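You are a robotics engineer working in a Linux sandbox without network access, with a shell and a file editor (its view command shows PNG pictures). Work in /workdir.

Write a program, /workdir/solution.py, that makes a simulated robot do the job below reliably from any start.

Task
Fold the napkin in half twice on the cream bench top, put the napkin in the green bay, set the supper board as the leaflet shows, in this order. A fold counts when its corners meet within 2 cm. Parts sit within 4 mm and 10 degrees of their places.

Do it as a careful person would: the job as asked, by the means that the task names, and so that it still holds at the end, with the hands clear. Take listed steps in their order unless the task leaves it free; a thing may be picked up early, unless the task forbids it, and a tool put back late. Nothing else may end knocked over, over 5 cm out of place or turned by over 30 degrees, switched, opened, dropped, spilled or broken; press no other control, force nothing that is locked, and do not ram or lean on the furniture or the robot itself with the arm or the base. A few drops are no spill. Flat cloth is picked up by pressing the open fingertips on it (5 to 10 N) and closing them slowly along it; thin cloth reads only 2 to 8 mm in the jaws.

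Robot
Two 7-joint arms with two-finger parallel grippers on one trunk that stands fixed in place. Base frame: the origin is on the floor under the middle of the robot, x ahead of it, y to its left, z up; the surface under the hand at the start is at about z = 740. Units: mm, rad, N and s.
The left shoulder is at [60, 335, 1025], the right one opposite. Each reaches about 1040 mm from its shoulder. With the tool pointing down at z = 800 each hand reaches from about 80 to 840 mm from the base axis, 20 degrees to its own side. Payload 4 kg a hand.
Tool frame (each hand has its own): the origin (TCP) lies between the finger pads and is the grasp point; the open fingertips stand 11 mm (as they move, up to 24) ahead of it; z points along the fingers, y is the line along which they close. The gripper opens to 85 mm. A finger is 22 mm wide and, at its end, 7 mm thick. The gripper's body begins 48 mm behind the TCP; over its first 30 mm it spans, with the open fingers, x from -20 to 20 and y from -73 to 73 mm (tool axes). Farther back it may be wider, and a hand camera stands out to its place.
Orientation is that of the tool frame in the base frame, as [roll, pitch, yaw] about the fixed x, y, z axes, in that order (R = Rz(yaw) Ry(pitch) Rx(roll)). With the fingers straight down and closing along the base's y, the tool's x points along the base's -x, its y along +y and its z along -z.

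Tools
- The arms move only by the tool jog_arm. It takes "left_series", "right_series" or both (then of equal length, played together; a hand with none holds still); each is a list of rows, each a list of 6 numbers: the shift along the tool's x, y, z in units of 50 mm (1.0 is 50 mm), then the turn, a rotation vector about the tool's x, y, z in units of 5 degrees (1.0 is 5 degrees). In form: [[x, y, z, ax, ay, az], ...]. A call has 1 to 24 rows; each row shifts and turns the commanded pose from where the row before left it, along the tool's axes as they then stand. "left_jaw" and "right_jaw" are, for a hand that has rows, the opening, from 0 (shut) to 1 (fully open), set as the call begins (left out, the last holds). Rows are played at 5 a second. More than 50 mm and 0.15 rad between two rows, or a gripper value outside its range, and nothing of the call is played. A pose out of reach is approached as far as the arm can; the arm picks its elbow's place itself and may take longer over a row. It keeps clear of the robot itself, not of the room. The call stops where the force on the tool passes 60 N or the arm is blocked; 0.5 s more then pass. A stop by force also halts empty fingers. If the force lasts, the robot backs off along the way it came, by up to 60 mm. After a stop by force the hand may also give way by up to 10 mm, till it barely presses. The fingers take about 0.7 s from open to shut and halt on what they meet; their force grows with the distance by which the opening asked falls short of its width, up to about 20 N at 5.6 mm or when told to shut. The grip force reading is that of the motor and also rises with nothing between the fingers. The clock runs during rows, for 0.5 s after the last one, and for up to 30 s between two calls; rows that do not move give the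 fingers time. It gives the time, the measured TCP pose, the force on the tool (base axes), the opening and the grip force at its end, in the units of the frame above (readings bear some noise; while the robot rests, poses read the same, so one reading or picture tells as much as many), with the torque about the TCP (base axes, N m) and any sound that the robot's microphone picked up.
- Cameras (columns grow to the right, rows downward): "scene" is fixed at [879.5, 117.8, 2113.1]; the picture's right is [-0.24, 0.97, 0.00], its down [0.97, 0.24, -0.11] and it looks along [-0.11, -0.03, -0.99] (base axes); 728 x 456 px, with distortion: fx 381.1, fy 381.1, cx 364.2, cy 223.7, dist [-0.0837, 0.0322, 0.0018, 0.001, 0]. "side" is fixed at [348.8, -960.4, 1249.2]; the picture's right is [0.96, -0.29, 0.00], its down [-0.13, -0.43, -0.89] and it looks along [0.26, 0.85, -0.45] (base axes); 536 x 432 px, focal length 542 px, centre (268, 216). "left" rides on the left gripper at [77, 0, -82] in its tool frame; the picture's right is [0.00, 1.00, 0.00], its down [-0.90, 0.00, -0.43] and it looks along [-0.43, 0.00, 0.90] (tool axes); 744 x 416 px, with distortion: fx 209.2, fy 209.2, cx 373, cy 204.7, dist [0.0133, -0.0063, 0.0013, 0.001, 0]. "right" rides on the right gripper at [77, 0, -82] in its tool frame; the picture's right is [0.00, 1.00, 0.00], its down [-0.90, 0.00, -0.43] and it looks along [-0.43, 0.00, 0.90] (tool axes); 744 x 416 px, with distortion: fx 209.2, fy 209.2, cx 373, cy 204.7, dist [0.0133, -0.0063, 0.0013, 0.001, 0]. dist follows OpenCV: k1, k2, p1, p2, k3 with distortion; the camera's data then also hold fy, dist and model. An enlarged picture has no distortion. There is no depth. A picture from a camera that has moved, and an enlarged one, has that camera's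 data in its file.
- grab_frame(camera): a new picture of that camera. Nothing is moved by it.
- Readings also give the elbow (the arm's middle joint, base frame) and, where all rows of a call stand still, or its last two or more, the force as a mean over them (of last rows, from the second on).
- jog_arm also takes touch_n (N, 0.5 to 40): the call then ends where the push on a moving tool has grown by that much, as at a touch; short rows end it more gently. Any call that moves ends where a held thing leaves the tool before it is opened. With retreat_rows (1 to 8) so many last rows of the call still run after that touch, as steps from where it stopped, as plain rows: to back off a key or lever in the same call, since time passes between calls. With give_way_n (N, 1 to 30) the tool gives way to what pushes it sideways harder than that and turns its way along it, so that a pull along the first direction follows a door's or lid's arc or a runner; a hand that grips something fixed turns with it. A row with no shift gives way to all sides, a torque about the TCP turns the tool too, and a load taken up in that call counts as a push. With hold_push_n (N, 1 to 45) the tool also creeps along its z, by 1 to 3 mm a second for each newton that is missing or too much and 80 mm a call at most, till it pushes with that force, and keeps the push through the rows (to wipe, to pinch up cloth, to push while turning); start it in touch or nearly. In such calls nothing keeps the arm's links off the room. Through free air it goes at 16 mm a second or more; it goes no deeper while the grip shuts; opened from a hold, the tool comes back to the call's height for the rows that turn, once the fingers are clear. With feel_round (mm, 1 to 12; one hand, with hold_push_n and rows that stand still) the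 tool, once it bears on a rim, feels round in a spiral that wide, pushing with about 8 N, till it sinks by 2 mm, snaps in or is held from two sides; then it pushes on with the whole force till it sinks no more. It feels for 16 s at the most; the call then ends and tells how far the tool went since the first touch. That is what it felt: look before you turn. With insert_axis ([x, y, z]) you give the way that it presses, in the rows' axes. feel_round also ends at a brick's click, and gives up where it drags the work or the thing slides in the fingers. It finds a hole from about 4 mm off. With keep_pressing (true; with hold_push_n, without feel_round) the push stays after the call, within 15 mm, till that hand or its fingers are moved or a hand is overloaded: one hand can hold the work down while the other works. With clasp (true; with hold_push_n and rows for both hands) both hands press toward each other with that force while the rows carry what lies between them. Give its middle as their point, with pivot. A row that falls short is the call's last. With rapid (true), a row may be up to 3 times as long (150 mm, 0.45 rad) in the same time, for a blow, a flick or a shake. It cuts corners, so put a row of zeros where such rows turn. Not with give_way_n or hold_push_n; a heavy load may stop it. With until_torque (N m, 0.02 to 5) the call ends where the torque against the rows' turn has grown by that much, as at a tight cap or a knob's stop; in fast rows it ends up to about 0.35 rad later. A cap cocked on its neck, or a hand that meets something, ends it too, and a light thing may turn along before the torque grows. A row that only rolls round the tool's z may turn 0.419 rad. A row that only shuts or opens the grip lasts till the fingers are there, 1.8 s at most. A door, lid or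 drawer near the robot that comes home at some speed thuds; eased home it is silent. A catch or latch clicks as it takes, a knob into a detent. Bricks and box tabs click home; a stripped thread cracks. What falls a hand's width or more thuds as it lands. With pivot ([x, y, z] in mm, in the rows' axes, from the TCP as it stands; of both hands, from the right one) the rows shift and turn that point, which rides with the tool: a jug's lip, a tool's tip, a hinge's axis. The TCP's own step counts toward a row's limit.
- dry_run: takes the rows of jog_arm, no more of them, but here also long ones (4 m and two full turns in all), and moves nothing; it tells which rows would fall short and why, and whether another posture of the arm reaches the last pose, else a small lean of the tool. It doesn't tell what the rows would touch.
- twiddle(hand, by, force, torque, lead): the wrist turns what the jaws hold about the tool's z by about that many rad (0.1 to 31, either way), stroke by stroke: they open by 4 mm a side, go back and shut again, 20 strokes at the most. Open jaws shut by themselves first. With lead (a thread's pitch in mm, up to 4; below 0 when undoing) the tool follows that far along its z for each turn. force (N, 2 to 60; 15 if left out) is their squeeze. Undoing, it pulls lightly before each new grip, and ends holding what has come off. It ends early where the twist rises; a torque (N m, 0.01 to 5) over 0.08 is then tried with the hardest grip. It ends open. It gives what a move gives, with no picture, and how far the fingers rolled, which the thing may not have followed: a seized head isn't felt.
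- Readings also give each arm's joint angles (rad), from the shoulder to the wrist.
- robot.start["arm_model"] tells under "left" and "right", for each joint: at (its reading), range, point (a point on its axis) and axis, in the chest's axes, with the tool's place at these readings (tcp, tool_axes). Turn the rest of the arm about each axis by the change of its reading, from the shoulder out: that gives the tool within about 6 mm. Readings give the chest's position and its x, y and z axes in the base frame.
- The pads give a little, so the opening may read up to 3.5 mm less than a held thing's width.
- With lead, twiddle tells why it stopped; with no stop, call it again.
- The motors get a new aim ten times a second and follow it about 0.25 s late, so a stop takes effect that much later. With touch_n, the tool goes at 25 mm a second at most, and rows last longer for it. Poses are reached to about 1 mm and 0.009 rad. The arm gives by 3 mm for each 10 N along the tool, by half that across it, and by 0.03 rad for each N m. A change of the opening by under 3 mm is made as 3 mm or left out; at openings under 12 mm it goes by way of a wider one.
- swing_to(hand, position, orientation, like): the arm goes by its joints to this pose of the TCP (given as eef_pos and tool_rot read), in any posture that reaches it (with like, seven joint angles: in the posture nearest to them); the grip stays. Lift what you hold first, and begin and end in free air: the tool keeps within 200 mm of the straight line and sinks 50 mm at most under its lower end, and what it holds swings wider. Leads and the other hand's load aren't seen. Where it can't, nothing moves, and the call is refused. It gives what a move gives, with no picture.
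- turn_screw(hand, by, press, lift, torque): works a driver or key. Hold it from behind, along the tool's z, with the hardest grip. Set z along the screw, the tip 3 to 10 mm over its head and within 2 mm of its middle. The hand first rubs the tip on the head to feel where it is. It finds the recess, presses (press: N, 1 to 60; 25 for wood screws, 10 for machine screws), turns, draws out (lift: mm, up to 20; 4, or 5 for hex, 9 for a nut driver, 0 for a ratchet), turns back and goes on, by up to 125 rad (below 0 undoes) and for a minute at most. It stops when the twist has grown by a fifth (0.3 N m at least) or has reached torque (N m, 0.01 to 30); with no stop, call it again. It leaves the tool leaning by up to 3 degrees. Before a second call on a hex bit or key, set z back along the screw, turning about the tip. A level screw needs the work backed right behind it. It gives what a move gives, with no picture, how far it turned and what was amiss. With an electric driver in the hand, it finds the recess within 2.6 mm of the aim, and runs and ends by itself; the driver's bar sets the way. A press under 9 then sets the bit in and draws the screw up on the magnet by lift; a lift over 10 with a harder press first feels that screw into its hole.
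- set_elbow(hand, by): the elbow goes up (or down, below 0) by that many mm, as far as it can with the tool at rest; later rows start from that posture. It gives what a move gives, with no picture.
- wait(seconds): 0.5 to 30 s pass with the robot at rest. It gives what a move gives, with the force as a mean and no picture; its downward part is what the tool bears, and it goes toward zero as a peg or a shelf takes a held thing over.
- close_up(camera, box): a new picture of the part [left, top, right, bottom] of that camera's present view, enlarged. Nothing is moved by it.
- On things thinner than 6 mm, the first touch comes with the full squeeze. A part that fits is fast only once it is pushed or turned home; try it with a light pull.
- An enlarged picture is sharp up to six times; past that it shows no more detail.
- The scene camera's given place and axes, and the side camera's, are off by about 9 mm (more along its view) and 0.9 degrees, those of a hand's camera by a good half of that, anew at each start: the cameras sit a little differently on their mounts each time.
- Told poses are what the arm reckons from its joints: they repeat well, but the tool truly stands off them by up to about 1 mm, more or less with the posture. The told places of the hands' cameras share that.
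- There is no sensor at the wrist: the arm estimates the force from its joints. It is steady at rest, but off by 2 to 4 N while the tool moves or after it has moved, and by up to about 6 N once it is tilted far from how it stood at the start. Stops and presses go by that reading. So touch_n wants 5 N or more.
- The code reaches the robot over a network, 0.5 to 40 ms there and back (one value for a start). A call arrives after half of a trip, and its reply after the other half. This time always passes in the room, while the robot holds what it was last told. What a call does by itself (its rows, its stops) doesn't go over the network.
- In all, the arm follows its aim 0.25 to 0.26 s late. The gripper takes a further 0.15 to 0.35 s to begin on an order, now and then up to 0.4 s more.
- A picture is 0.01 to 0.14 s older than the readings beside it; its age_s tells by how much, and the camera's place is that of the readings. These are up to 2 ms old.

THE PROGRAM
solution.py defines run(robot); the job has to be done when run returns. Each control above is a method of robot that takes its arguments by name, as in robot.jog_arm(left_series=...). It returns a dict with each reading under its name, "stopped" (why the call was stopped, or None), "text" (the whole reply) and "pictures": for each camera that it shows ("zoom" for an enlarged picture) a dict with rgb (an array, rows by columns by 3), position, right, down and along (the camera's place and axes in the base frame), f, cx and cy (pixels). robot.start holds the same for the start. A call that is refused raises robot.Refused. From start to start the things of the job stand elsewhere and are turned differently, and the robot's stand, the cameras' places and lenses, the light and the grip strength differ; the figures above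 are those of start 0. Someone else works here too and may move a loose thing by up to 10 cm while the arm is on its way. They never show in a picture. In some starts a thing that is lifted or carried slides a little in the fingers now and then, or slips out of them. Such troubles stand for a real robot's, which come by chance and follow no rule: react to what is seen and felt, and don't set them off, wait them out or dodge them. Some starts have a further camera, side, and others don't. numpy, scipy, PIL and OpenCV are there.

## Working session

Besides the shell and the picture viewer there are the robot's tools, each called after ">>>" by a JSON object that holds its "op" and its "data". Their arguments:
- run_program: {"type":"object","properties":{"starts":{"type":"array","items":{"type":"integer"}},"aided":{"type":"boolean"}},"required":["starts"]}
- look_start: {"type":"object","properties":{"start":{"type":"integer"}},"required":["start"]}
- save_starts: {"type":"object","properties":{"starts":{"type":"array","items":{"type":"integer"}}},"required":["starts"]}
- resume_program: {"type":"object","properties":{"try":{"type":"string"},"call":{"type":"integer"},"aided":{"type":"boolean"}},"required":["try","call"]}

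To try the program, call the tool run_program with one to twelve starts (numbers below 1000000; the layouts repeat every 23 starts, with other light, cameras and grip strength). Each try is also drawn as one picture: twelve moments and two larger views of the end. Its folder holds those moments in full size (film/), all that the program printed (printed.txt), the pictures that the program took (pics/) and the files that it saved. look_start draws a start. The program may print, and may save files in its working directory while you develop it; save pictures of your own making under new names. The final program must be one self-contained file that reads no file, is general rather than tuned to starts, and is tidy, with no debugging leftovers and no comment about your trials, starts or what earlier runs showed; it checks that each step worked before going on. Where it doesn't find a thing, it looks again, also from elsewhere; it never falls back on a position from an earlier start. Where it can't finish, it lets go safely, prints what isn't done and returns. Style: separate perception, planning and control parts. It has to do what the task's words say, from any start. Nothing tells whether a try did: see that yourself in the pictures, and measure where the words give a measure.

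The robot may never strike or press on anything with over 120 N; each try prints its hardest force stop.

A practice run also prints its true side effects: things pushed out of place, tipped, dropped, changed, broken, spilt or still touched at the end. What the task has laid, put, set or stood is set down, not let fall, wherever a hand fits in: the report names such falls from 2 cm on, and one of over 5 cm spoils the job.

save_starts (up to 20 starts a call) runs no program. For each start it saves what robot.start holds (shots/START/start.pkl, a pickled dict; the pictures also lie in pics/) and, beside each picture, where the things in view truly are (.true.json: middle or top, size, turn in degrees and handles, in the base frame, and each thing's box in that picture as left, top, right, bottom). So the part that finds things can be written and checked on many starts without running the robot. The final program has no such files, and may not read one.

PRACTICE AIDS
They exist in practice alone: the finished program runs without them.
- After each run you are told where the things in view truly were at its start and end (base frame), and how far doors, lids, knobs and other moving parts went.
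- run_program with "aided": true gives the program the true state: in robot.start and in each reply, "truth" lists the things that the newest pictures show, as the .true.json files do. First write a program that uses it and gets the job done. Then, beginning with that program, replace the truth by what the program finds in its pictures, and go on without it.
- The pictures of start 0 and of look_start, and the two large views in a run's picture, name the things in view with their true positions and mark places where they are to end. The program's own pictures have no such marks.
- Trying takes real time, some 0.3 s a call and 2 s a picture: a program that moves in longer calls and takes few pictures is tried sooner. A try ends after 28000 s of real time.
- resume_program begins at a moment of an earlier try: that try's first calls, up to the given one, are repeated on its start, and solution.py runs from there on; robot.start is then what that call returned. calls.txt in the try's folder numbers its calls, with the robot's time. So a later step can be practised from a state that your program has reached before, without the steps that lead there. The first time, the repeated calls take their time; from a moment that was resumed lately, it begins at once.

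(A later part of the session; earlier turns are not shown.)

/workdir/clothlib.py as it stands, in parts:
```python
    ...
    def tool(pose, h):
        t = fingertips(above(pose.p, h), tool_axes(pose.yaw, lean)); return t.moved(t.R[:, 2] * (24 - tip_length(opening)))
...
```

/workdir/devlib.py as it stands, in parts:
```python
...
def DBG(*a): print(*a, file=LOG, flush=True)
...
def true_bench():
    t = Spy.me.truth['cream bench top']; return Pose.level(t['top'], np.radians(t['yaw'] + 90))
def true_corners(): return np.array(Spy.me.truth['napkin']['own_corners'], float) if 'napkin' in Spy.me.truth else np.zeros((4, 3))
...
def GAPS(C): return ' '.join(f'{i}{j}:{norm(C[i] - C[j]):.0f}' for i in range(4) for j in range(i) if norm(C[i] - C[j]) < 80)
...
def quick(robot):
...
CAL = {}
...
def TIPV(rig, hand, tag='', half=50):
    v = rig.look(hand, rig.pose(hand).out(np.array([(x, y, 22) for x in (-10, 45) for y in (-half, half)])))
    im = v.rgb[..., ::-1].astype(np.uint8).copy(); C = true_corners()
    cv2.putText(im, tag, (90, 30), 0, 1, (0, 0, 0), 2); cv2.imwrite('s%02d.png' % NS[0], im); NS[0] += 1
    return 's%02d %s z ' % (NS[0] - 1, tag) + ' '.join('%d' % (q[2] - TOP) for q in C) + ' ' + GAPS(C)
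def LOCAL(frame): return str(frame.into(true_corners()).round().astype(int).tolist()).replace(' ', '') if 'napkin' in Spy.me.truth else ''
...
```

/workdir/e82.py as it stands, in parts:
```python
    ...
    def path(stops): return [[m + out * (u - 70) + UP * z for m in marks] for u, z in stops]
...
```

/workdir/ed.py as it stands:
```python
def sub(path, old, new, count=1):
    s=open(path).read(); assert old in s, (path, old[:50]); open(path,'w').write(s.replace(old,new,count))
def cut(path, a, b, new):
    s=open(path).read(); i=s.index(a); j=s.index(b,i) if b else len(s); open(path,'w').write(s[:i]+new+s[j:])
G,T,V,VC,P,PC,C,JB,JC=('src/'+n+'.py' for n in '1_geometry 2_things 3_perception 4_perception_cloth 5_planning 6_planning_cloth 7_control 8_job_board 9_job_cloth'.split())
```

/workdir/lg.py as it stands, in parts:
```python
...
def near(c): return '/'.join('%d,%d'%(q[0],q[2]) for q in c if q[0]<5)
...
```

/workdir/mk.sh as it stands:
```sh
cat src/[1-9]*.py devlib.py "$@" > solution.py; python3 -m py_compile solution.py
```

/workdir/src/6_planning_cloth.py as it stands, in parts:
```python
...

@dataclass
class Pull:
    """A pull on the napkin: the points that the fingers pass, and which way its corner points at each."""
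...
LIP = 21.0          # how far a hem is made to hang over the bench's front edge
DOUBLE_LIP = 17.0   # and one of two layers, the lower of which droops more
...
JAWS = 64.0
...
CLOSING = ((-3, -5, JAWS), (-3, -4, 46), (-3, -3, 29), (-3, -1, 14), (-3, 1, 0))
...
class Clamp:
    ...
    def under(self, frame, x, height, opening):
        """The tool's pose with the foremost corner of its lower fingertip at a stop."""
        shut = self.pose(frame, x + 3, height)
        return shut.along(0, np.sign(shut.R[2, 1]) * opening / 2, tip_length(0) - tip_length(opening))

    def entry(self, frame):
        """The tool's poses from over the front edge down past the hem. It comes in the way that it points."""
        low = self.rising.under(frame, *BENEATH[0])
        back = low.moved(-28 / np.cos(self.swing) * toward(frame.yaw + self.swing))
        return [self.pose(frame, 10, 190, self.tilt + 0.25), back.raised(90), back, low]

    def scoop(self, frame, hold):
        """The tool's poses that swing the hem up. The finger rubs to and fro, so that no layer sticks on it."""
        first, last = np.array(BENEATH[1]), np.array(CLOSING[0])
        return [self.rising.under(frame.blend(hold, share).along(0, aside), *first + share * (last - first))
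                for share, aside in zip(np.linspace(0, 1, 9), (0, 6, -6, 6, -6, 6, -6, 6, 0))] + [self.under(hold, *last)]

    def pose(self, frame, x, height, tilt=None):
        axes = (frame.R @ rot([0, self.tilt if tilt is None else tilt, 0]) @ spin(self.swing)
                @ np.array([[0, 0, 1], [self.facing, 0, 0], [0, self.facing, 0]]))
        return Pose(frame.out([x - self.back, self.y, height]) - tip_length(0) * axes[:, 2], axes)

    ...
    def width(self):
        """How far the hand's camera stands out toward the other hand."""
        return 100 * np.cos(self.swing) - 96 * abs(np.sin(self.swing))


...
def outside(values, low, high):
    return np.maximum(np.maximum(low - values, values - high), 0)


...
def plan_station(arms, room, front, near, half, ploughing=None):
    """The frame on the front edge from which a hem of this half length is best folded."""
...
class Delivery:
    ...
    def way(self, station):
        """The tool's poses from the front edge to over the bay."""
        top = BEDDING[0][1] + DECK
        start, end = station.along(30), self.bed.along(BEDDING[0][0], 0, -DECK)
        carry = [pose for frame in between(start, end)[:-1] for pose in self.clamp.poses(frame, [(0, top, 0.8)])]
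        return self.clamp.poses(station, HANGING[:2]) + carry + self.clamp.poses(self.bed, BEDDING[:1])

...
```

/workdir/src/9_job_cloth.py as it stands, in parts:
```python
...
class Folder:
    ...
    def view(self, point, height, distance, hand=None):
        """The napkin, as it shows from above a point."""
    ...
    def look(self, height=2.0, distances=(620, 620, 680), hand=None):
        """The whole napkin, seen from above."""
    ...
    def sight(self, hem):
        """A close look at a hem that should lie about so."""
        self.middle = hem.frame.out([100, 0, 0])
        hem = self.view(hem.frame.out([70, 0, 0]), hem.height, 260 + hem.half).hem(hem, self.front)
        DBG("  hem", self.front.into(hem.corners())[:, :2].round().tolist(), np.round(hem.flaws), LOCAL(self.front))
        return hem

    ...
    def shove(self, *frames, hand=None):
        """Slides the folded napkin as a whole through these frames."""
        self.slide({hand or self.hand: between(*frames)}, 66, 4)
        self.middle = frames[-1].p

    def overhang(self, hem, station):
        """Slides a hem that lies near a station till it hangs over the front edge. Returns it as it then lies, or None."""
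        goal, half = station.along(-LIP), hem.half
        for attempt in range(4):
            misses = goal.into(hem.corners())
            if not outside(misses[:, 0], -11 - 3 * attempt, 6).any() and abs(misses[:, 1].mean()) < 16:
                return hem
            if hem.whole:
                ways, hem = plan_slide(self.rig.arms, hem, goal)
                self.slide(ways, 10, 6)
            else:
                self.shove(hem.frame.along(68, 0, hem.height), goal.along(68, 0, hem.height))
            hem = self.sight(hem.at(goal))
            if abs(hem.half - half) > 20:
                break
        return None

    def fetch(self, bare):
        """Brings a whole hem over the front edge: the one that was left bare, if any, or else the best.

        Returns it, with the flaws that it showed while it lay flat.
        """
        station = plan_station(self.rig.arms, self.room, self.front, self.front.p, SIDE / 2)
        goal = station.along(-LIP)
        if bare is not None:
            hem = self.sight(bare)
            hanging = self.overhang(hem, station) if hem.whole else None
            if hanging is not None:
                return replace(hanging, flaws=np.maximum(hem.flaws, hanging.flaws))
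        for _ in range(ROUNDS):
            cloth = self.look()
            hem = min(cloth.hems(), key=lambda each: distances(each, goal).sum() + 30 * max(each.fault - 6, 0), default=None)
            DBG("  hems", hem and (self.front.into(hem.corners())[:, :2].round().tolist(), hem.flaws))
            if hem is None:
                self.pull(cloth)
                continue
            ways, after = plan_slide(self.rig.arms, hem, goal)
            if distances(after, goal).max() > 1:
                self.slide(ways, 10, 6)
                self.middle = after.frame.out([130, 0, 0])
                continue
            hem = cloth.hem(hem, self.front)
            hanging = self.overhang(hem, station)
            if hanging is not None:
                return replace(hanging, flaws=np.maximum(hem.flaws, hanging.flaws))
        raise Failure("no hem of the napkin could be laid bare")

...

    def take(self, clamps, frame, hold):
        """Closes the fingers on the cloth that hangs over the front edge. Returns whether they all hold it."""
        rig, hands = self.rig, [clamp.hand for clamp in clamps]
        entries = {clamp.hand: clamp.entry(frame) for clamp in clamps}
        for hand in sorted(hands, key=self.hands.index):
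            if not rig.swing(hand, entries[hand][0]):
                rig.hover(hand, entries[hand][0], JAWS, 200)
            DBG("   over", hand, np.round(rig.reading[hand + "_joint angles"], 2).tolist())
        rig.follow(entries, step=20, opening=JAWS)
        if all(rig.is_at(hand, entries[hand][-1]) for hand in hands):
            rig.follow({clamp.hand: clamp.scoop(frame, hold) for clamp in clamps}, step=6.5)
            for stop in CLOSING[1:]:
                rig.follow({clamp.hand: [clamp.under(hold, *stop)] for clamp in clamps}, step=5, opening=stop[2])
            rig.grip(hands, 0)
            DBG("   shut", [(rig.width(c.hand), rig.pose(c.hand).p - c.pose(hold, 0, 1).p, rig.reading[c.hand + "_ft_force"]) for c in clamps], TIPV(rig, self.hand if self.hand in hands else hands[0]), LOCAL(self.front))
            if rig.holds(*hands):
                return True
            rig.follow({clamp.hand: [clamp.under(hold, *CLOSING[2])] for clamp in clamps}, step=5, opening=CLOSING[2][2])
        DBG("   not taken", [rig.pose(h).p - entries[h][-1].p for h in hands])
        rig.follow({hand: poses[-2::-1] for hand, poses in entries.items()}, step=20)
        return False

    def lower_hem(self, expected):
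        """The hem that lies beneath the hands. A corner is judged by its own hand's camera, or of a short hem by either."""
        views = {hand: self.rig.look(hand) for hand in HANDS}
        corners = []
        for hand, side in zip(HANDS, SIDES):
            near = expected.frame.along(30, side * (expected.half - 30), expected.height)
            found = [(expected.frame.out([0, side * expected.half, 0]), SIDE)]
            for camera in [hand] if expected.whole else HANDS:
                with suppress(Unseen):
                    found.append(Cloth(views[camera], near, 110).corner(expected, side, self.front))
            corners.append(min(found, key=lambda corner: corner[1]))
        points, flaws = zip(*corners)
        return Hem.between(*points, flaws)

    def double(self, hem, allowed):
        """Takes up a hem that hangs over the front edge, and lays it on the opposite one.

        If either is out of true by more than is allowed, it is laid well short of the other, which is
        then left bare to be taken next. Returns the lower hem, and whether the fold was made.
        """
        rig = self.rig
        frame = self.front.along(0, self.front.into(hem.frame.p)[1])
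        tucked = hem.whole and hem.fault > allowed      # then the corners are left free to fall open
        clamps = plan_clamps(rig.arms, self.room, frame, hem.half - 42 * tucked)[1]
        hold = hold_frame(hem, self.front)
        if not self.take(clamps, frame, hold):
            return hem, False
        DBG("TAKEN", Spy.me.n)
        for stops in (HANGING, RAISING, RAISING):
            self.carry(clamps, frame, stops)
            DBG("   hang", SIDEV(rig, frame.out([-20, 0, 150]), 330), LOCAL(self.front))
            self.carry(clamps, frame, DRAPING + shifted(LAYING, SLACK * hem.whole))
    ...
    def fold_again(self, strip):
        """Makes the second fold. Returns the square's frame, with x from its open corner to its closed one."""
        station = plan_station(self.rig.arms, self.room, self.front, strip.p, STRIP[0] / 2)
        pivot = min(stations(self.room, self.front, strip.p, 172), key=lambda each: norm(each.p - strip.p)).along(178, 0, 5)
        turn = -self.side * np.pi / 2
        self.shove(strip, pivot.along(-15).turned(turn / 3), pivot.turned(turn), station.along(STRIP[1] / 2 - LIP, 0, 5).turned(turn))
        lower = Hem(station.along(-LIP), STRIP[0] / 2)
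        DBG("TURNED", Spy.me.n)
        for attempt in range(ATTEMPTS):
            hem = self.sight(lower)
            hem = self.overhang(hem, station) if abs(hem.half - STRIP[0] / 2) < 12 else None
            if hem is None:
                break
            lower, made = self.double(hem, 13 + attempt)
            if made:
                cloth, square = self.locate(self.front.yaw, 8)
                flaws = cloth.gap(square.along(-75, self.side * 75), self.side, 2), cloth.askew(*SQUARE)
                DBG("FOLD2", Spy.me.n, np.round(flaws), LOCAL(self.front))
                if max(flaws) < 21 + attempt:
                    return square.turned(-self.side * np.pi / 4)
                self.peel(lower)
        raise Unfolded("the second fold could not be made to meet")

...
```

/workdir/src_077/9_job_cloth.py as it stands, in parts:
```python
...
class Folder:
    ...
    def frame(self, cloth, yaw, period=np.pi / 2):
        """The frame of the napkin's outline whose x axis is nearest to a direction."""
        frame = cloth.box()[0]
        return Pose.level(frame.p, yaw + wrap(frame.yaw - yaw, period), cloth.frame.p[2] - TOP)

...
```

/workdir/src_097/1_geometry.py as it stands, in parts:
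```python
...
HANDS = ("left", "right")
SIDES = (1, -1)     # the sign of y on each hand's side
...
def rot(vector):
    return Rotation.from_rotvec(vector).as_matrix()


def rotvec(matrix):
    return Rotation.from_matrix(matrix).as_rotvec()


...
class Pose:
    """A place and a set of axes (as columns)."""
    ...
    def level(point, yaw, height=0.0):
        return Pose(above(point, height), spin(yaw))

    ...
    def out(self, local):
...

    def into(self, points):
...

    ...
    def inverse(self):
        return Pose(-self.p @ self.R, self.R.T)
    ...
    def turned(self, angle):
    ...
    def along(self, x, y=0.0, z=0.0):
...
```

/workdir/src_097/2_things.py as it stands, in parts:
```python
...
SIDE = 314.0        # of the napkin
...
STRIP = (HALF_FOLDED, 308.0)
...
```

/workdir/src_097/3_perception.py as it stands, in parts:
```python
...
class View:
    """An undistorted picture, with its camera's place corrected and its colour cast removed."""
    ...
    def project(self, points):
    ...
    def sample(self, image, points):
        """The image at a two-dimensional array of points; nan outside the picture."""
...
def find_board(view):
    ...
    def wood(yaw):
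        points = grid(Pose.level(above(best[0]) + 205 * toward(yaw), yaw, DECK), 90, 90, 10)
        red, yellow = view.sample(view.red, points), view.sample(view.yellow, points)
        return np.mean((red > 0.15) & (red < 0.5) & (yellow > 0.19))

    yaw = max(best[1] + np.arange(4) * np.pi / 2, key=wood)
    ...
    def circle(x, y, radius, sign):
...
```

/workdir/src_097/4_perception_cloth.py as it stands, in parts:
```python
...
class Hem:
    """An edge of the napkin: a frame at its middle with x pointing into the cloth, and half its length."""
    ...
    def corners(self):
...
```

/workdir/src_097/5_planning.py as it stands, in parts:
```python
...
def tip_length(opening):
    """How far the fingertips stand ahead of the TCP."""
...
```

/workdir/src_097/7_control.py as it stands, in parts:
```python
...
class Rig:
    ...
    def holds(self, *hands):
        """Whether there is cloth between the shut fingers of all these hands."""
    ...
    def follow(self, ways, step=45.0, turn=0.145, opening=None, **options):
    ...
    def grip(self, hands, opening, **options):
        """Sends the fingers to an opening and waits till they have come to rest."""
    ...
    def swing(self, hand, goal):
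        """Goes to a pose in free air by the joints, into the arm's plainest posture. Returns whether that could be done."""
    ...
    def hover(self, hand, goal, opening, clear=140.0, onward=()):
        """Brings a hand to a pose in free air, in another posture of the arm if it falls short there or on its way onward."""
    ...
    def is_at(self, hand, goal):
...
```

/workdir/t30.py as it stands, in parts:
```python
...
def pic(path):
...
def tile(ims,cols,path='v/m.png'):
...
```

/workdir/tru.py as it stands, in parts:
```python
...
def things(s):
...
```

View /workdir/v/m.png

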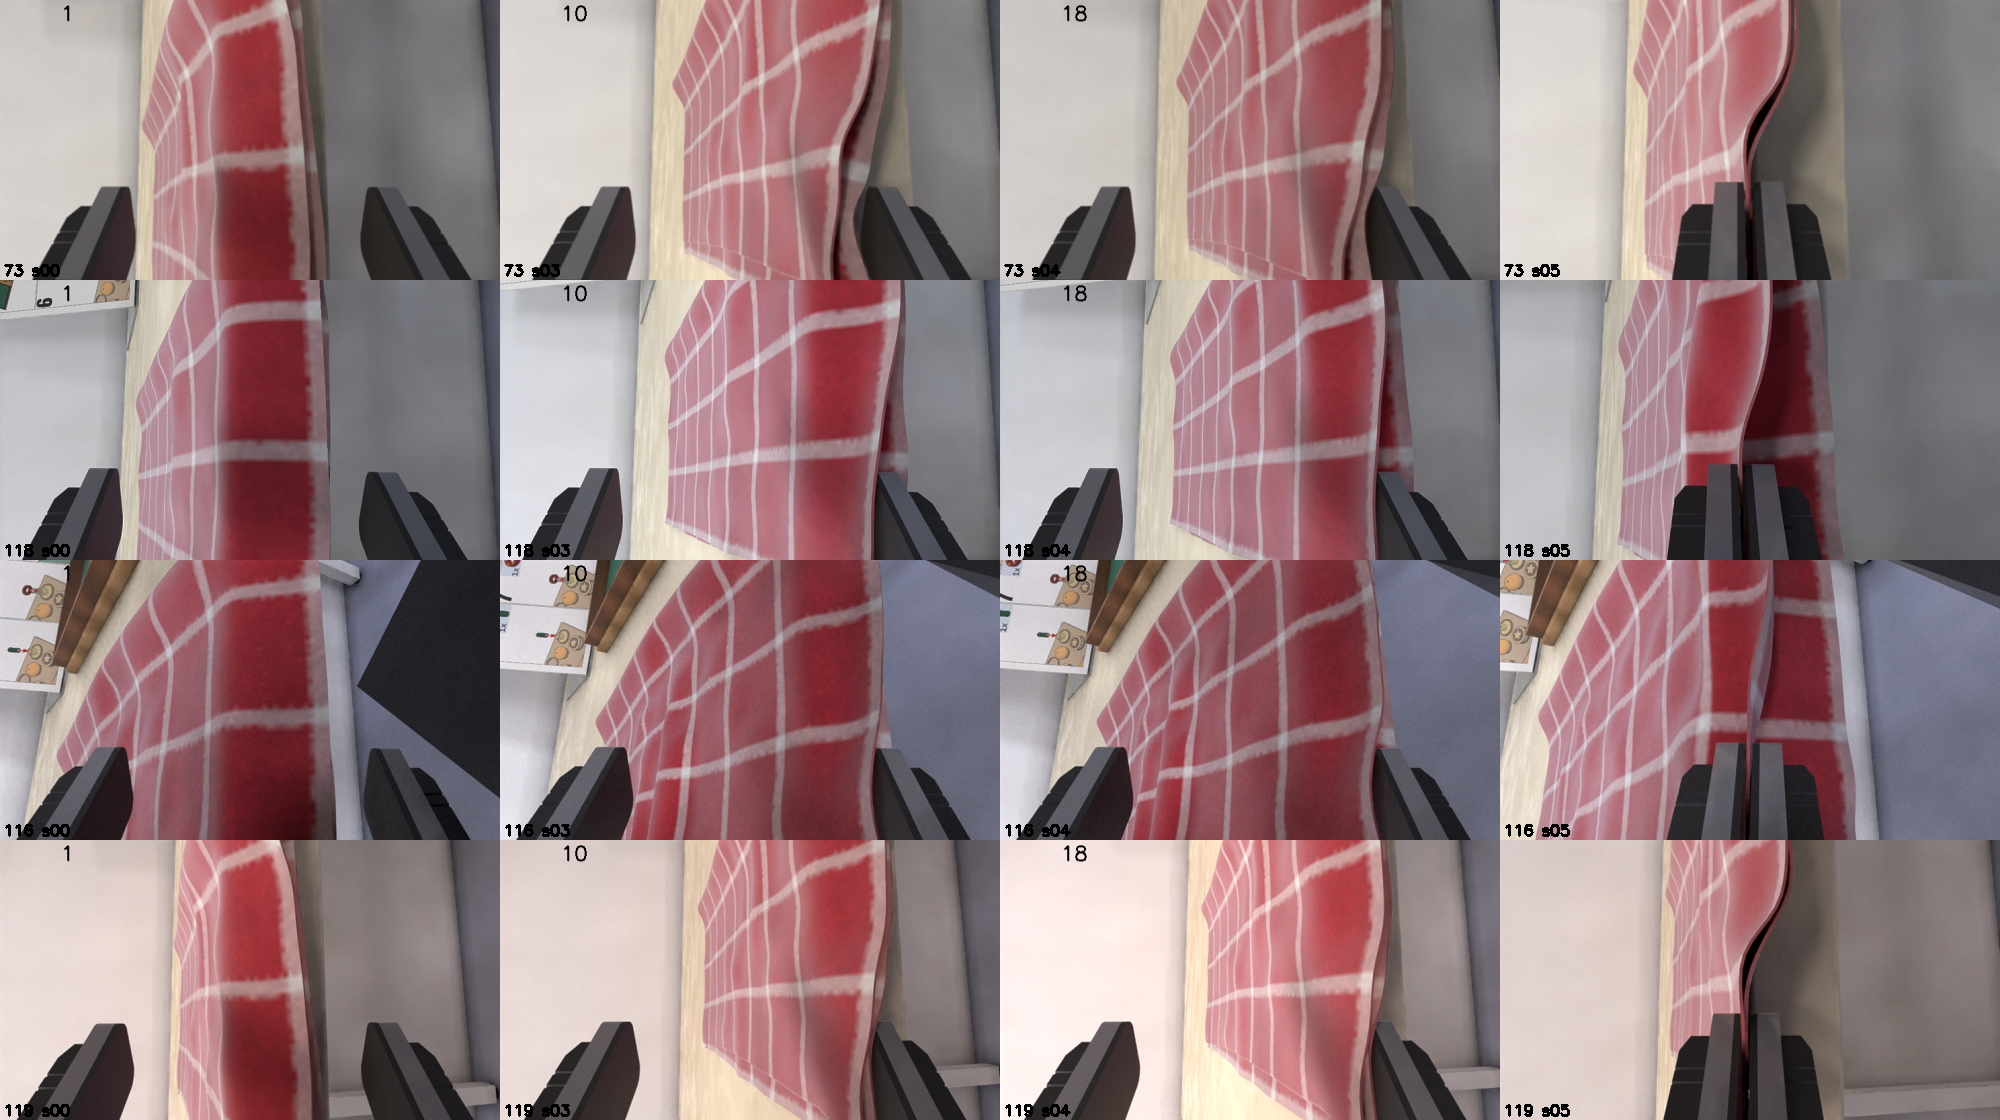

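```bash
cd /workdir && cat > /tmp/e.py <<'EOF'
import sys; sys.path.insert(0,'/workdir')
from ed import *
cut(JC,'''    def overhang(self, hem, station):''','''            if hem.whole:
                ways''','''    def overhang(self, hem, goal):
        """Slides a hem till it hangs over the front edge, in a frame nearby. Returns it as it then lies, or None."""
        half = hem.half
        for attempt in range(4):
            misses = goal.into(hem.corners())
            low, high = (-11 - 3 * attempt, 6) if hem.whole else (-2.5 - attempt ** 2, 3 + attempt)
            if not outside(misses[:, 0], low, high).any() and abs(misses[:, 1].mean()) < 16:
                return hem
''')
sub(JC,'''        station = plan_station(self.rig.arms, self.room, self.front, self.front.p, SIDE / 2)
        goal = station.along(-LIP)
''','''        goal = plan_station(self.rig.arms, self.room, self.front, self.front.p, SIDE / 2).along(-LIP)
''')
sub(JC,'self.overhang(hem, station) if hem.whole','self.overhang(hem, goal) if hem.whole')
sub(JC,'hanging = self.overhang(hem, station)','hanging = self.overhang(hem, goal)')
cut(JC,'''    def take(self, clamps, frame, hold):''','''    def lower_hem(''','''    def take(self, clamps, frame, hold):
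        """Closes the fingers on the cloth that hangs over the front edge. Returns whether they all hold it.

        A hand that ploughs needs the other's room, and so goes down first.
        """
        rig = self.rig
        for clamp in sorted(clamps, key=lambda each: self.hands.index(each.hand)):
            if not rig.swing(clamp.hand, clamp.entry(frame)[0]):
                rig.hover(clamp.hand, clamp.entry(frame)[0], JAWS, 200)
            DBG("   over", clamp.hand, round(clamp.swing, 1), clamp.tilt, np.round(rig.reading[clamp.hand + "_joint angles"], 2).tolist())
        entered = []
        for plough in sorted({clamp.plough for clamp in clamps}, reverse=True):
            group = [clamp for clamp in clamps if clamp.plough == plough]
            entered.append({clamp.hand: clamp.entry(frame) for clamp in group})
            rig.follow(entered[-1], step=20, opening=JAWS)
            if not all(rig.is_at(hand, way[-1]) for hand, way in entered[-1].items()):
                DBG("   not down", [rig.pose(h).p - w[-1].p for h, w in entered[-1].items()])
                break
            rig.follow({clamp.hand: clamp.scoop(frame, hold) for clamp in group}, step=6.5)
        else:
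            if self.close(clamps, frame, hold):
                return True
        for ways in reversed(entered):
            rig.follow({hand: way[-2::-1] for hand, way in ways.items()}, step=20)
        return False

    def close(self, clamps, frame, hold):
        """Shuts the fingers on a hem that they have scooped up, and opens them again unless they hold every layer."""
        rig, hands = self.rig, [clamp.hand for clamp in clamps]
        for stop in CLOSING[1:]:
            rig.follow({clamp.hand: [clamp.under(hold, *stop)] for clamp in clamps}, step=5, opening=stop[2])
        rig.grip(hands, 0)
        DBG("   shut", [(rig.width(c.hand), rig.pose(c.hand).p - c.pose(hold, 0, 1).p, rig.reading[c.hand + "_ft_force"]) for c in clamps], TIPV(rig, self.hand if self.hand in hands else hands[0]), LOCAL(self.front))
        faces = {clamp.hand: clamp.face(frame) for clamp in clamps if clamp.plough}
        if rig.holds(*hands) and not any(shows_cloth(rig.look(hand, face), face) for hand, face in faces.items()):
            return True
        DBG("   not taken")
        rig.follow({clamp.hand: [clamp.under(hold, *CLOSING[2])] for clamp in clamps}, step=5, opening=CLOSING[2][2])
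        return False

''')
sub(JC,"hem.half - 42 * tucked)[1]","hem.half - 42 * tucked, None if hem.whole else self.hand)[1]")
sub(JC,"strip.p, STRIP[0] / 2)\n","strip.p, STRIP[0] / 2, self.hand)\n")
sub(JC,'''        self.shove(strip, pivot.along(-15).turned(turn / 3), pivot.turned(turn), station.along(STRIP[1] / 2 - LIP, 0, 5).turned(turn))
        lower = Hem(station.along(-LIP), STRIP[0] / 2)
''','''        lower = Hem(station.along(-DOUBLE_LIP), STRIP[0] / 2)
        self.shove(strip, pivot.along(-15).turned(turn / 3), pivot.turned(turn), lower.frame.along(STRIP[1] / 2, 0, 5).turned(turn))
''')
sub(JC,'''            hem = self.sight(lower)
            hem = self.overhang(hem, station) if''','''            hem, goal = self.sight(lower), station.along(min(2 * attempt, 4) - DOUBLE_LIP)
            hem = self.overhang(hem, goal) if''')
sub(PC,'''    def pose(self, frame, x, height, tilt=None):''','''    def face(self, frame):
        """Points before the bench's front face, under the shut fingers and to their camera's side. A missed layer hangs there."""
        return frame.out([[(-4, self.y + self.facing * aside, -depth) for aside in range(14, 27, 2)] for depth in range(5, 13)])

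    def pose(self, frame, x, height, tilt=None):''')
sub(VC,'''@dataclass
class Tip:''','''def cloth_mask(view, points):
    """Which of a two-dimensional array of points show the napkin's red."""
    red, yellow = view.sample(view.red, points), view.sample(view.yellow, points)
    return (red > 0.5) & (yellow < 0.3) | (red > 0.33) & (yellow < 0.06)


def shows_cloth(view, points):
    DBG("   face", round(cloth_mask(view, points).mean(), 2))
    return cloth_mask(view, points).mean() > 0.3


@dataclass
class Tip:''')
sub(VC,'''        red, yellow = view.sample(view.red, points), view.sample(view.yellow, points)
        mask = ((red > 0.5) & (yellow < 0.3) | (red > 0.33) & (yellow < 0.06)).astype(np.uint8)
''','''        red, mask = view.sample(view.red, points), cloth_mask(view, points).astype(np.uint8)
''')
EOF
python3 /tmp/e.py && python3 final.py; grep -n "close_up" runs/100_start118/calls.txt | tail -14; grep -n "close_up" runs/099_start73/calls.txt | tail -12; cat runs/100_start118/pics/292_zoom.json
```

```text
undefined set()
unused set()
lines 2576 longest 138
241:241 487.8 s close_up
244:244 494.2 s close_up
248:248 501.5 s close_up
249:249 501.5 s close_up
250:250 501.6 s close_up
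253:253 507.3 s close_up
257:257 514.6 s close_up
258:258 514.7 s close_up
259:259 514.7 s close_up
262:262 520.2 s close_up
266:266 527.5 s close_up
267:267 527.5 s close_up
268:268 527.6 s close_up
281:281 572.7 s close_up
149:149 269.2 s close_up
154:154 289.3 s close_up
156:156 291.4 s close_up
158:158 293.6 s close_up
160:160 295.5 s close_up
162:162 299.2 s close_up
169:169 307.1 s close_up
172:172 312.0 s close_up
176:176 320.1 s close_up
177:177 320.1 s close_up
178:178 320.1 s close_up
193:193 362.1 s close_up
{"position": [-42.4, 1274.0, 1286.6], "right": [-0.7931, -0.6091, 0.0], "down": [-0.1575, 0.205, -0.966], "along": [0.5884, -0.7661, -0.2585], "f": 1518.6, "cx": 152.4, "cy": -71.5, "age_s": 0.039}
```

```bash
cd /workdir && cat > t42.py <<'EOF'
exec(open('t30.py').read())
exec(''.join(l for l in open('devlib.py') if l.startswith('CAL')))
ims=[]
for d in ('099_start73','100_start118','101_start116','102_start119'):
    s=int(d.split('start')[1]); b=[t for t in things(s%23) if t['name']=='cream bench top'][0]
    E=Pose.level(b['top'],np.radians(b['yaw']+90)).along(-350)
    F=sorted(glob.glob(f'runs/{d}/pics/*_zoom.png')); ref=cv2.imread(f'runs/{d}/s05.png')
    f=min(F[-14:],key=lambda f:(lambda im:np.abs(im.astype(int)-ref).mean() if im.shape==ref.shape else 999)(cv2.imread(f)))
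    key=eval(re.search(r"CAL\[(.*?)\]",open(f'runs/{d}/log.txt').read()+'CAL[(0,0)]').group(1))
    cal=CAL.get(key,{'left':([0]*6,[0,0])})['left']
    v=View(pic(f),np.array(cal[0],float),cal[1])
    R=np.array([[0,-0.9,-0.43],[1,0,0],[0,-0.43,0.9]]); tool=v.told@Pose(np.array([77,0,-82.]),rot(rotvec(R))).inverse()
    tip=E.into(tool.out([0,0,24])); facing=np.sign(tool.R[:,0]@E.R[:,1])
    pts=E.out([[(-4,tip[1]+facing*a,-z) for a in range(14,27,2)] for z in range(5,13)])
    im=v.rgb[...,::-1].astype(np.uint8).copy()
    for q in v.project(pts).reshape(-1,2): cv2.circle(im,tuple(int(x) for x in q),1,(0,255,0),-1)
    ims.append(im); print(d,key,tip.round(),cloth_mask(v,pts).mean())
tile(ims,2)
EOF
python3 t42.py
```

```text
099_start73 (0, 0) [ -9. 380.   3.] 0.017857142857142856
100_start118 (209.2, 508.3) [-12. 389.   1.] 0.9642857142857143
101_start116 (209.2, 449.0) [-13. 229.   1.] 0.48214285714285715
102_start119 (209.2, 522.8) [ -9. 381.   2.] 0.0
```

View /workdir/v/m.png

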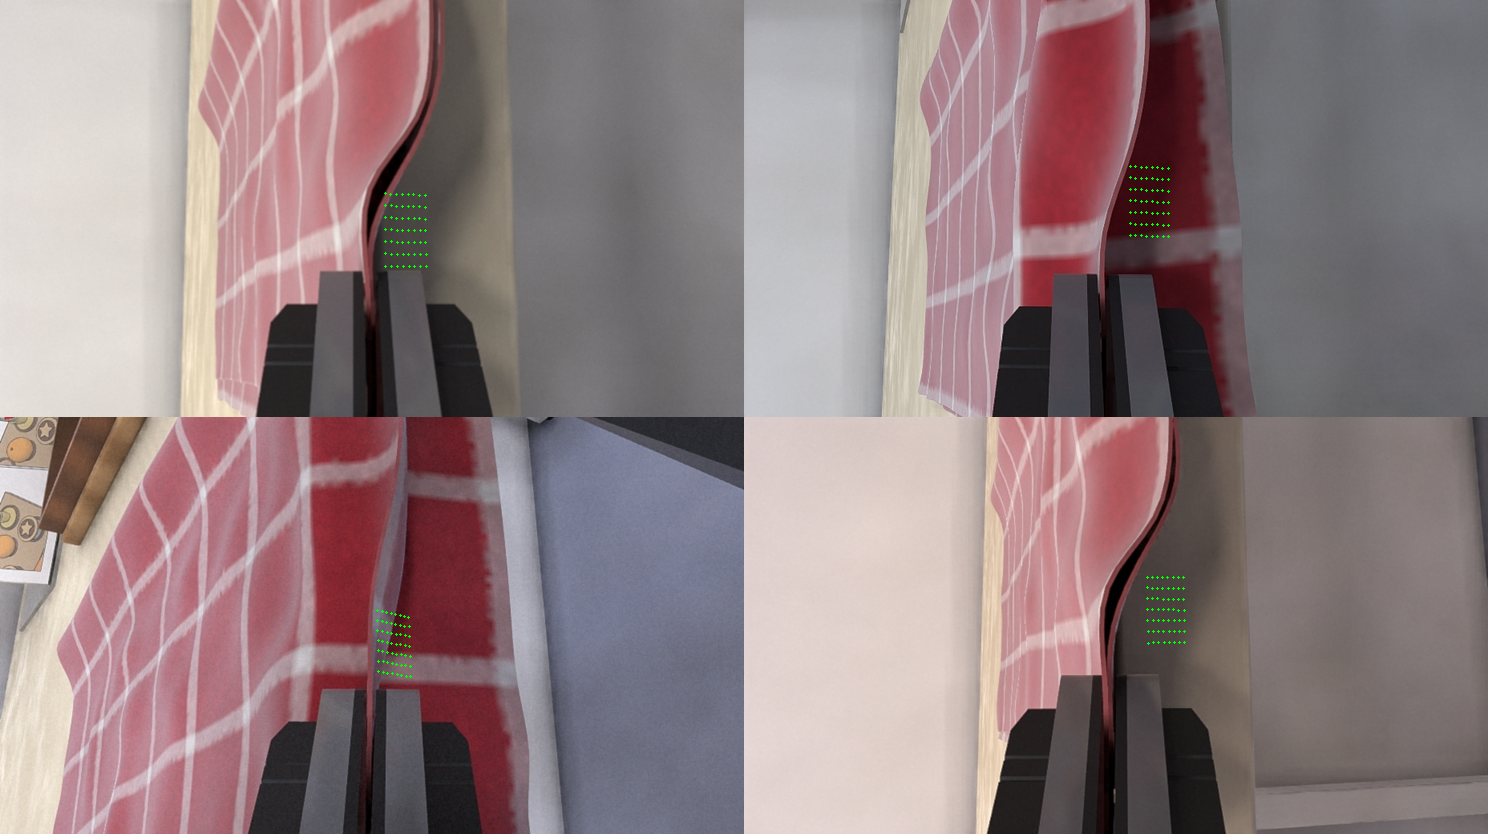

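```bash
cd /workdir && grep -n "def tip_length" -A4 src/5_planning.py && cat > /tmp/e.py <<'EOF'
import sys; sys.path.insert(0,'/workdir')
from ed import *
cut(PC,'''    def face(self, frame):''','''    def pose(self, frame, x, height''','')
cut(VC,'''def shows_cloth(view, points):''','''@dataclass
class Tip:''','''def under_fingers(tool):
    """Points just beneath the shut fingertips of a level hand, to its camera's side. A layer that they missed hangs there."""
    return tool.out([[(x, -np.sign(tool.R[2, 1]) * y, tip_length(0)) for x in range(12, 25, 2)] for y in range(6, 12)])


''')
sub(JC,'''        faces = {clamp.hand: clamp.face(frame) for clamp in clamps if clamp.plough}
        if rig.holds(*hands) and not any(shows_cloth(rig.look(hand, face), face) for hand, face in faces.items()):
''','''        if rig.holds(*hands) and not any(self.missed_layer(clamp.hand) for clamp in clamps if clamp.plough):
''')
sub(JC,'''    def close(self, clamps, frame, hold):''','''    def missed_layer(self, hand):
        """Whether cloth still hangs beneath a hand's shut fingers."""
        points = under_fingers(self.rig.pose(hand))
        share = cloth_mask(self.rig.look(hand, points), points).mean()
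        DBG("   face", round(share, 2))
        return share > 0.25

    def close(self, clamps, hold):''')
sub(JC,"self.close(clamps, frame, hold)","self.close(clamps, hold)")
EOF
python3 /tmp/e.py && python3 final.py && sed -i 's/^    pts=E.out.*/    pts=under_fingers(tool)/; s/^ims=\[\]/ims=[]; tip_length=lambda o:24/' t42.py && python3 t42.py
```

```text
18:def tip_length(opening):
19-    """How far the fingertips stand ahead of the TCP."""
20-    return float(np.interp(opening, (0, 25, 42, 64, 85), (23.9, 23.9, 22.0, 17.6, 11.0)))
21-
22-
undefined set()
unused set()
lines 2578 longest 138
099_start73 (0, 0) [ -9. 380.   3.] 0.0
100_start118 (209.2, 508.3) [-12. 389.   1.] 0.7142857142857143
101_start116 (209.2, 449.0) [-13. 229.   1.] 0.7857142857142857
102_start119 (209.2, 522.8) [ -9. 381.   2.] 0.0
```

View /workdir/v/m.png

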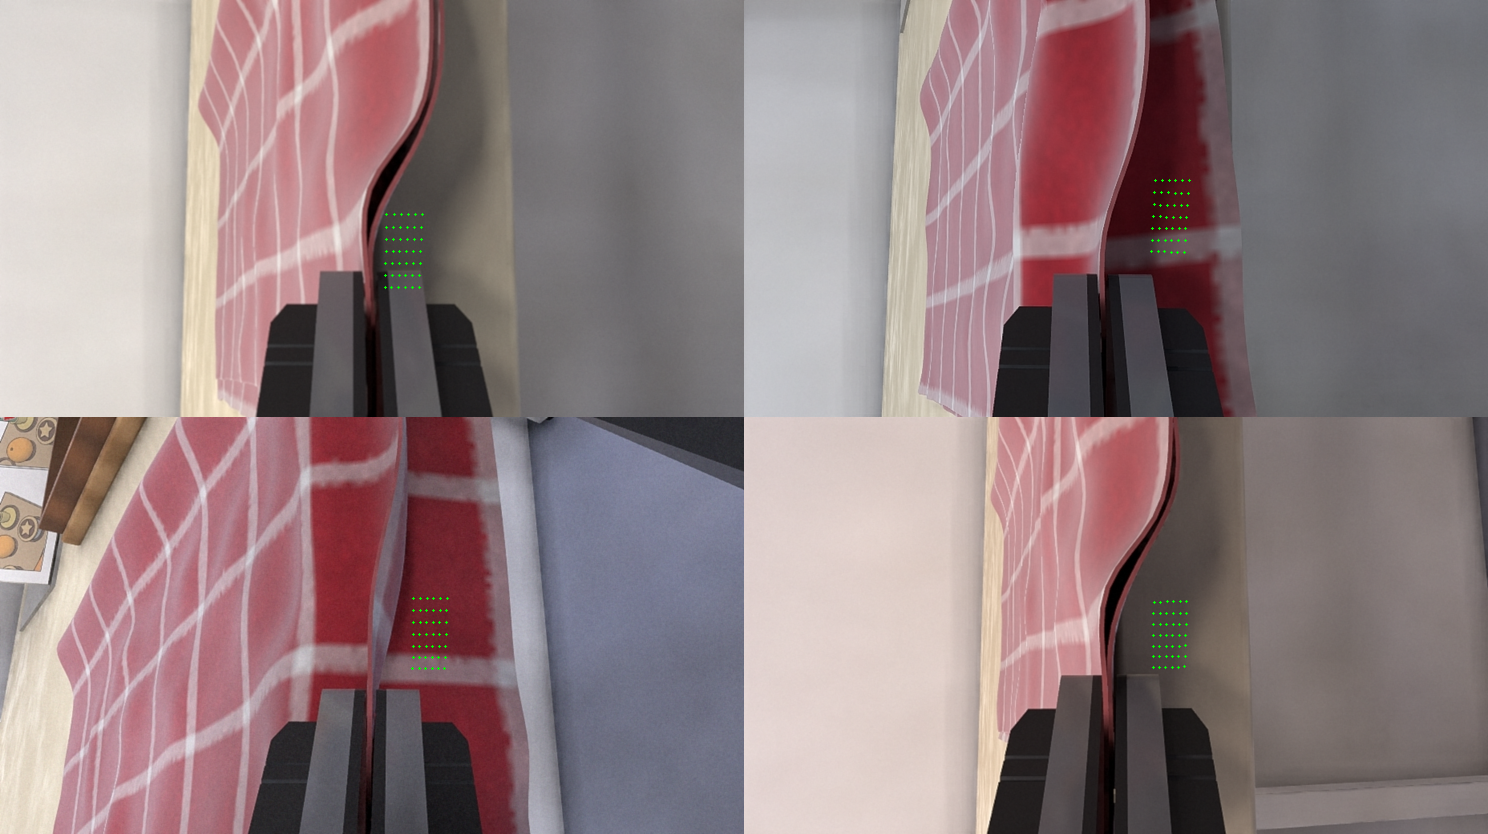

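```bash
cd /workdir
cat > e105.py <<'EOF'


def run(robot):
    rig, f = quick(robot)
    f.side = SIDES[HANDS.index(f.hand)]
    E = true_bench().along(-350); C = E.into(true_corners()); near = C[C[:, 0] < 20]
    y = near[:, 1].mean() - f.side * 75
    f.front = station = E.along(0, y)
    lower = Hem(station.along(-DOUBLE_LIP), 75)
    for attempt in range(3):
        hem, goal = f.sight(lower), station.along(min(2 * attempt, 4) - DOUBLE_LIP)
        hem = f.overhang(hem, goal)
        if hem is None: break
        lower, made = f.double(hem, 13 + attempt)
        if made: break
    rig.look("scene")
    DBG('FOLD2', made, GAPS(true_corners()), LOCAL(f.front))
    print('\n'.join(l[:150] for l in open('log.txt').read().split('\n') if l.split() and l.split()[0] in ('hem', 'over', 'face', 'FOLD2', 'lower', 'not', 'STOP', 'refused', 'short')), *[l[-100:] for l in open('log.txt') if 'shut' in l])
EOF
sh mk.sh e105.py
```

```text
(no output)
```

>>> {"op": "resume_program", "data": {"try": "098_start118", "call": 190, "aided": true}}

```text
start 118: the program ran to its end; ended at 636 s after 143 calls; force stops 0; side effects: none; picture: runs/105_start118/film.png
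truly, at the start (base frame, mm): napkin middle [642.0, 238.0, 754.0], its own corners [[662.0, 276.0, 741.0], [729.0, 235.0, 741.0], [664.0, 151.0, 741.0], [513.0, 302.0, 741.0]], 36% lying open; cream bench top top [840.0, -20.0, 740.0], turned -90.0 degrees; green bay top [730.0, -90.0, 752.0], turned -90.0 degrees; milk bottle middle [767.0, -539.0, 786.0], turned 11.0 degrees; candle holder middle [565.0, 82.0, 757.0], turned 68.0 degrees; clementine middle [542.0, -185.0, 760.0], turned -102.0 degrees; mince pie middle [561.0, -258.0, 751.0], turned -92.0 degrees; mince pie middle [555.0, -371.0, 751.0], turned -87.0 degrees; candle middle [657.0, -518.0, 766.0], turned 120.0 degrees; candle ring middle [580.0, -13.0, 744.0], turned -16.0 degrees; carrot middle [715.0, -464.0, 749.0], turned 7.0 degrees; candle rest middle [555.0, -440.0, 748.0], turned -90.0 degrees; supper board middle [730.0, -190.0, 753.0], turned -90.0 degrees
truly, at the end (base frame, mm): napkin middle [618.0, 326.0, 740.0], its own corners [[472.0, 399.0, 723.0], [483.0, 397.0, 714.0], [770.0, 406.0, 743.0], [771.0, 405.0, 744.0]], 48% lying open; cream bench top top [840.0, -20.0, 740.0], turned -90.0 degrees; green bay top [730.0, -90.0, 752.0], turned -90.0 degrees; milk bottle middle [767.0, -539.0, 786.0], turned 11.0 degrees; candle holder middle [565.0, 82.0, 757.0], turned 68.0 degrees; clementine middle [542.0, -185.0, 760.0], turned -102.0 degrees; mince pie middle [561.0, -258.0, 751.0], turned -92.0 degrees; mince pie middle [555.0, -371.0, 751.0], turned -87.0 degrees; candle middle [657.0, -518.0, 766.0], turned 120.0 degrees; candle ring middle [580.0, -13.0, 744.0], turned -16.0 degrees; carrot middle [715.0, -464.0, 749.0], turned 7.0 degrees; candle rest middle [555.0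, -440.0, 748.0], turned -90.0 degrees
  hem [[-23.0, 72.0], [-22.0, -77.0]] [0. 3.] [[-18,76,-15],[-11,74,-24],[289,82,3],[289,80,4]]
  hem [[-22.0, 74.0], [-22.0, -75.0]] [0. 2.] [[-18,78,-13],[-12,76,-23],[289,82,3],[290,80,4]]
  hem [[-22.0, 74.0], [-22.0, -75.0]] [0. 3.] [[-18,76,-13],[-12,76,-23],[289,82,3],[290,80,4]]
   over right 0.4 0.25 [0.74, 0.99, -0.86, 1.66, 2.13, 1.26, -0.77]
   over left -0.6 0.4 [-1.6, 0.93, -1.2, 2.26, 2.42, -0.28, 0.12]
   face 0.71
   not taken
  hem [[-32.0, 74.0], [-28.0, -76.0]] [1. 2.] [[-22,76,-24],[-9,72,-33],[280,86,3],[281,86,4]]
  hem [[-27.0, 75.0], [-25.0, -75.0]] [0. 2.] [[-19,78,-19],[-8,76,-28],[281,86,3],[281,86,4]]
  hem [[-27.0, 75.0], [-25.0, -75.0]] [0. 2.] [[-19,78,-19],[-8,76,-27],[281,86,3],[281,86,4]]
  hem [[-25.0, 75.0], [-25.0, -75.0]] [0. 2.] [[-18,78,-18],[-7,76,-27],[281,86,3],[281,86,4]]
   over right 0.4 0.25 [0.74, 0.99, -0.86, 1.66, 2.13, 1.26, -0.78]
   over left -0.6 0.4 [-1.6, 0.92, -1.2, 2.25, 2.44, -0.29, 0.1]
   face 0.74
   not taken
  hem [[-32.0, 72.0], [-27.0, -78.0]] [0. 2.] [[-22,72,-23],[-10,70,-32],[280,86,3],[281,86,4]]
  hem [[-25.0, 76.0], [-26.0, -75.0]] [0. 2.] [[-18,78,-17],[-8,76,-27],[280,86,3],[281,86,4]]
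  hem [[-24.0, 77.0], [-26.0, -73.0]] [1. 3.] [[-17,80,-16],[-7,78,-26],[280,86,3],[281,86,4]]
  hem [[-26.0, 76.0], [-26.0, -75.0]] [0. 2.] [[-18,78,-17],[-8,76,-27],[280,86,3],[281,86,4]]
  hem [[-25.0, 77.0], [-26.0, -73.0]] [0. 3.] [[-18,80,-17],[-7,78,-26],[280,86,3],[281,86,4]]
FOLD2 False 10:14 32:2 [[-18,80,-17],[-7,78,-26],[280,86,3],[281,86,4]] ]), [-1.8, 3.5, -1.1])] s00  z 6 -30 3 4 10:39 32:2 [[-24,76,6],[-10,70,-30],[281,86,3],[282,84,4]]
 3]), [-2.5, 1.9, -2.2])] s01  z 7 -33 3 4 10:45 32:2 [[-28,74,7],[-8,68,-33],[280,86,3],[281,86,4]]
```

>>> {"op": "resume_program", "data": {"try": "098_start116", "call": 160, "aided": true}}

```text
start 116: the program ran to its end; ended at 562 s after 157 calls; force stops 0; side effects: none; picture: runs/106_start116/film.png
truly, at the start (base frame, mm): napkin middle [280.0, 704.0, 754.0], its own corners [[283.0, 758.0, 741.0], [367.0, 730.0, 750.0], [384.0, 621.0, 742.0], [143.0, 700.0, 741.0]], 36% lying open; cream bench top top [573.0, 615.0, 740.0], turned -45.0 degrees; green bay top [545.0, 488.0, 752.0], turned -45.0 degrees; milk bottle middle [797.0, 117.0, 786.0], turned 117.0 degrees; candle holder middle [438.0, 373.0, 757.0], turned 46.0 degrees; clementine middle [485.0, 300.0, 760.0], turned -23.0 degrees; mince pie middle [543.0, 239.0, 751.0], turned -53.0 degrees; mince pie middle [587.0, 159.0, 751.0], turned 54.0 degrees; candle middle [658.0, 185.0, 766.0], turned 51.0 degrees; candle ring middle [358.0, 395.0, 744.0], turned 169.0 degrees; carrot middle [764.0, 202.0, 749.0], turned 40.0 degrees; supper board middle [615.0, 417.0, 753.0], turned -45.0 degrees; leaflet middle [821.0, 586.0, 873.0], turned -53.0 degrees
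truly, at the end (base frame, mm): napkin middle [282.0, 582.0, 739.0], its own corners [[141.0, 540.0, 703.0], [139.0, 528.0, 707.0], [330.0, 746.0, 747.0], [324.0, 750.0, 748.0]], 47% lying open; cream bench top top [573.0, 615.0, 740.0], turned -45.0 degrees; green bay top [545.0, 488.0, 752.0], turned -45.0 degrees; milk bottle middle [797.0, 117.0, 786.0], turned 117.0 degrees; candle holder middle [438.0, 373.0, 757.0], turned 46.0 degrees; clementine middle [485.0, 300.0, 760.0], turned -23.0 degrees; mince pie middle [543.0, 239.0, 751.0], turned -53.0 degrees; mince pie middle [587.0, 159.0, 751.0], turned 54.0 degrees; candle middle [658.0, 185.0, 766.0], turned 51.0 degrees; candle ring middle [358.0, 395.0, 744.0], turned 169.0 degrees; carrot middle [764.0, 202.0, 749.0], turned 40.0 degrees; supper board middle [615.0, 417.0, 753.0], turned -45.0 degrees
  hem [[-20.0, 76.0], [-24.0, -74.0]] [2. 4.] [[-14,76,-20],[-20,74,-11],[271,93,7],[269,100,8]]
  hem [[-20.0, 76.0], [-24.0, -74.0]] [2. 3.] [[-13,77,-20],[-19,74,-11],[271,93,7],[269,100,8]]
  hem [[-20.0, 77.0], [-23.0, -72.0]] [3. 4.] [[-14,78,-20],[-19,74,-12],[272,93,7],[270,100,8]]
   over right 0.8 0.7 [0.63, 1.23, -1.26, 1.28, 1.1, 0.43, 0.84]
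   over left -1.0 0.55 [-1.64, 0.74, 0.67, 2.18, -0.7, 1.7, -2.14]
   face 1.0
   not taken
  hem [[-34.0, 74.0], [-32.0, -77.0]] [3. 3.] [[-10,74,-37],[-18,69,-31],[272,88,7],[270,96,8]]
  hem [[-24.0, 76.0], [-26.0, -76.0]] [3. 3.] [[-13,76,-23],[-20,71,-17],[272,89,7],[270,96,7]]
  hem [[-22.0, 77.0], [-25.0, -74.0]] [2. 3.] [[-12,79,-22],[-19,73,-15],[272,89,7],[270,96,7]]
  hem [[-22.0, 77.0], [-25.0, -74.0]] [2. 3.] [[-12,79,-21],[-18,74,-15],[272,89,7],[270,96,7]]
   over right 0.8 0.7 [0.62, 1.24, -1.27, 1.28, 1.12, 0.43, 0.84]
   over left -1.0 0.55 [-1.64, 0.75, 0.67, 2.18, -0.7, 1.7, -2.14]
   face 0.98
   not taken
  hem [[-34.0, 77.0], [-33.0, -73.0]] [2. 3.] [[-9,78,-36],[-18,71,-31],[272,88,7],[270,95,8]]
  hem [[-24.0, 75.0], [-25.0, -75.0]] [2. 4.] [[-13,78,-23],[-20,71,-17],[272,88,7],[270,96,7]]
  hem [[-22.0, 77.0], [-24.0, -74.0]] [3. 3.] [[-12,79,-21],[-19,73,-16],[272,89,7],[270,96,7]]
  hem [[-22.0, 76.0], [-24.0, -76.0]] [2. 3.] [[-12,77,-22],[-19,71,-16],[272,89,7],[270,96,7]]
   over right 0.8 0.55 [0.67, 1.08, -0.96, 1.41, 1.11, 0.09, 0.74]
   over left -1.0 0.55 [-1.64, 0.74, 0.67, 2.18, -0.7, 1.69, -2.15]
   face 1.0
   not taken
FOLD2 False 10:13 32:7 [[-9,75,-37],[-18,68,-33],[271,87,7],[269,94,8]] 2]), [-2.1, 0.7, -0.8])] s00  z -35 8 7 8 10:46 32:9 [[-9,77,-35],[-25,74,8],[272,88,7],[270,96,8]]
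 ]), [-1.4, 1.5, -2.6])] s01  z -34 9 7 8 10:46 32:7 [[-11,78,-34],[-26,70,9],[272,88,7],[270,95,8]]
 ), [-0.1, -0.1, -2.3])] s02  z -37 7 7 8 10:47 32:7 [[-11,75,-37],[-26,69,7],[271,87,7],[269,94,8]]
```

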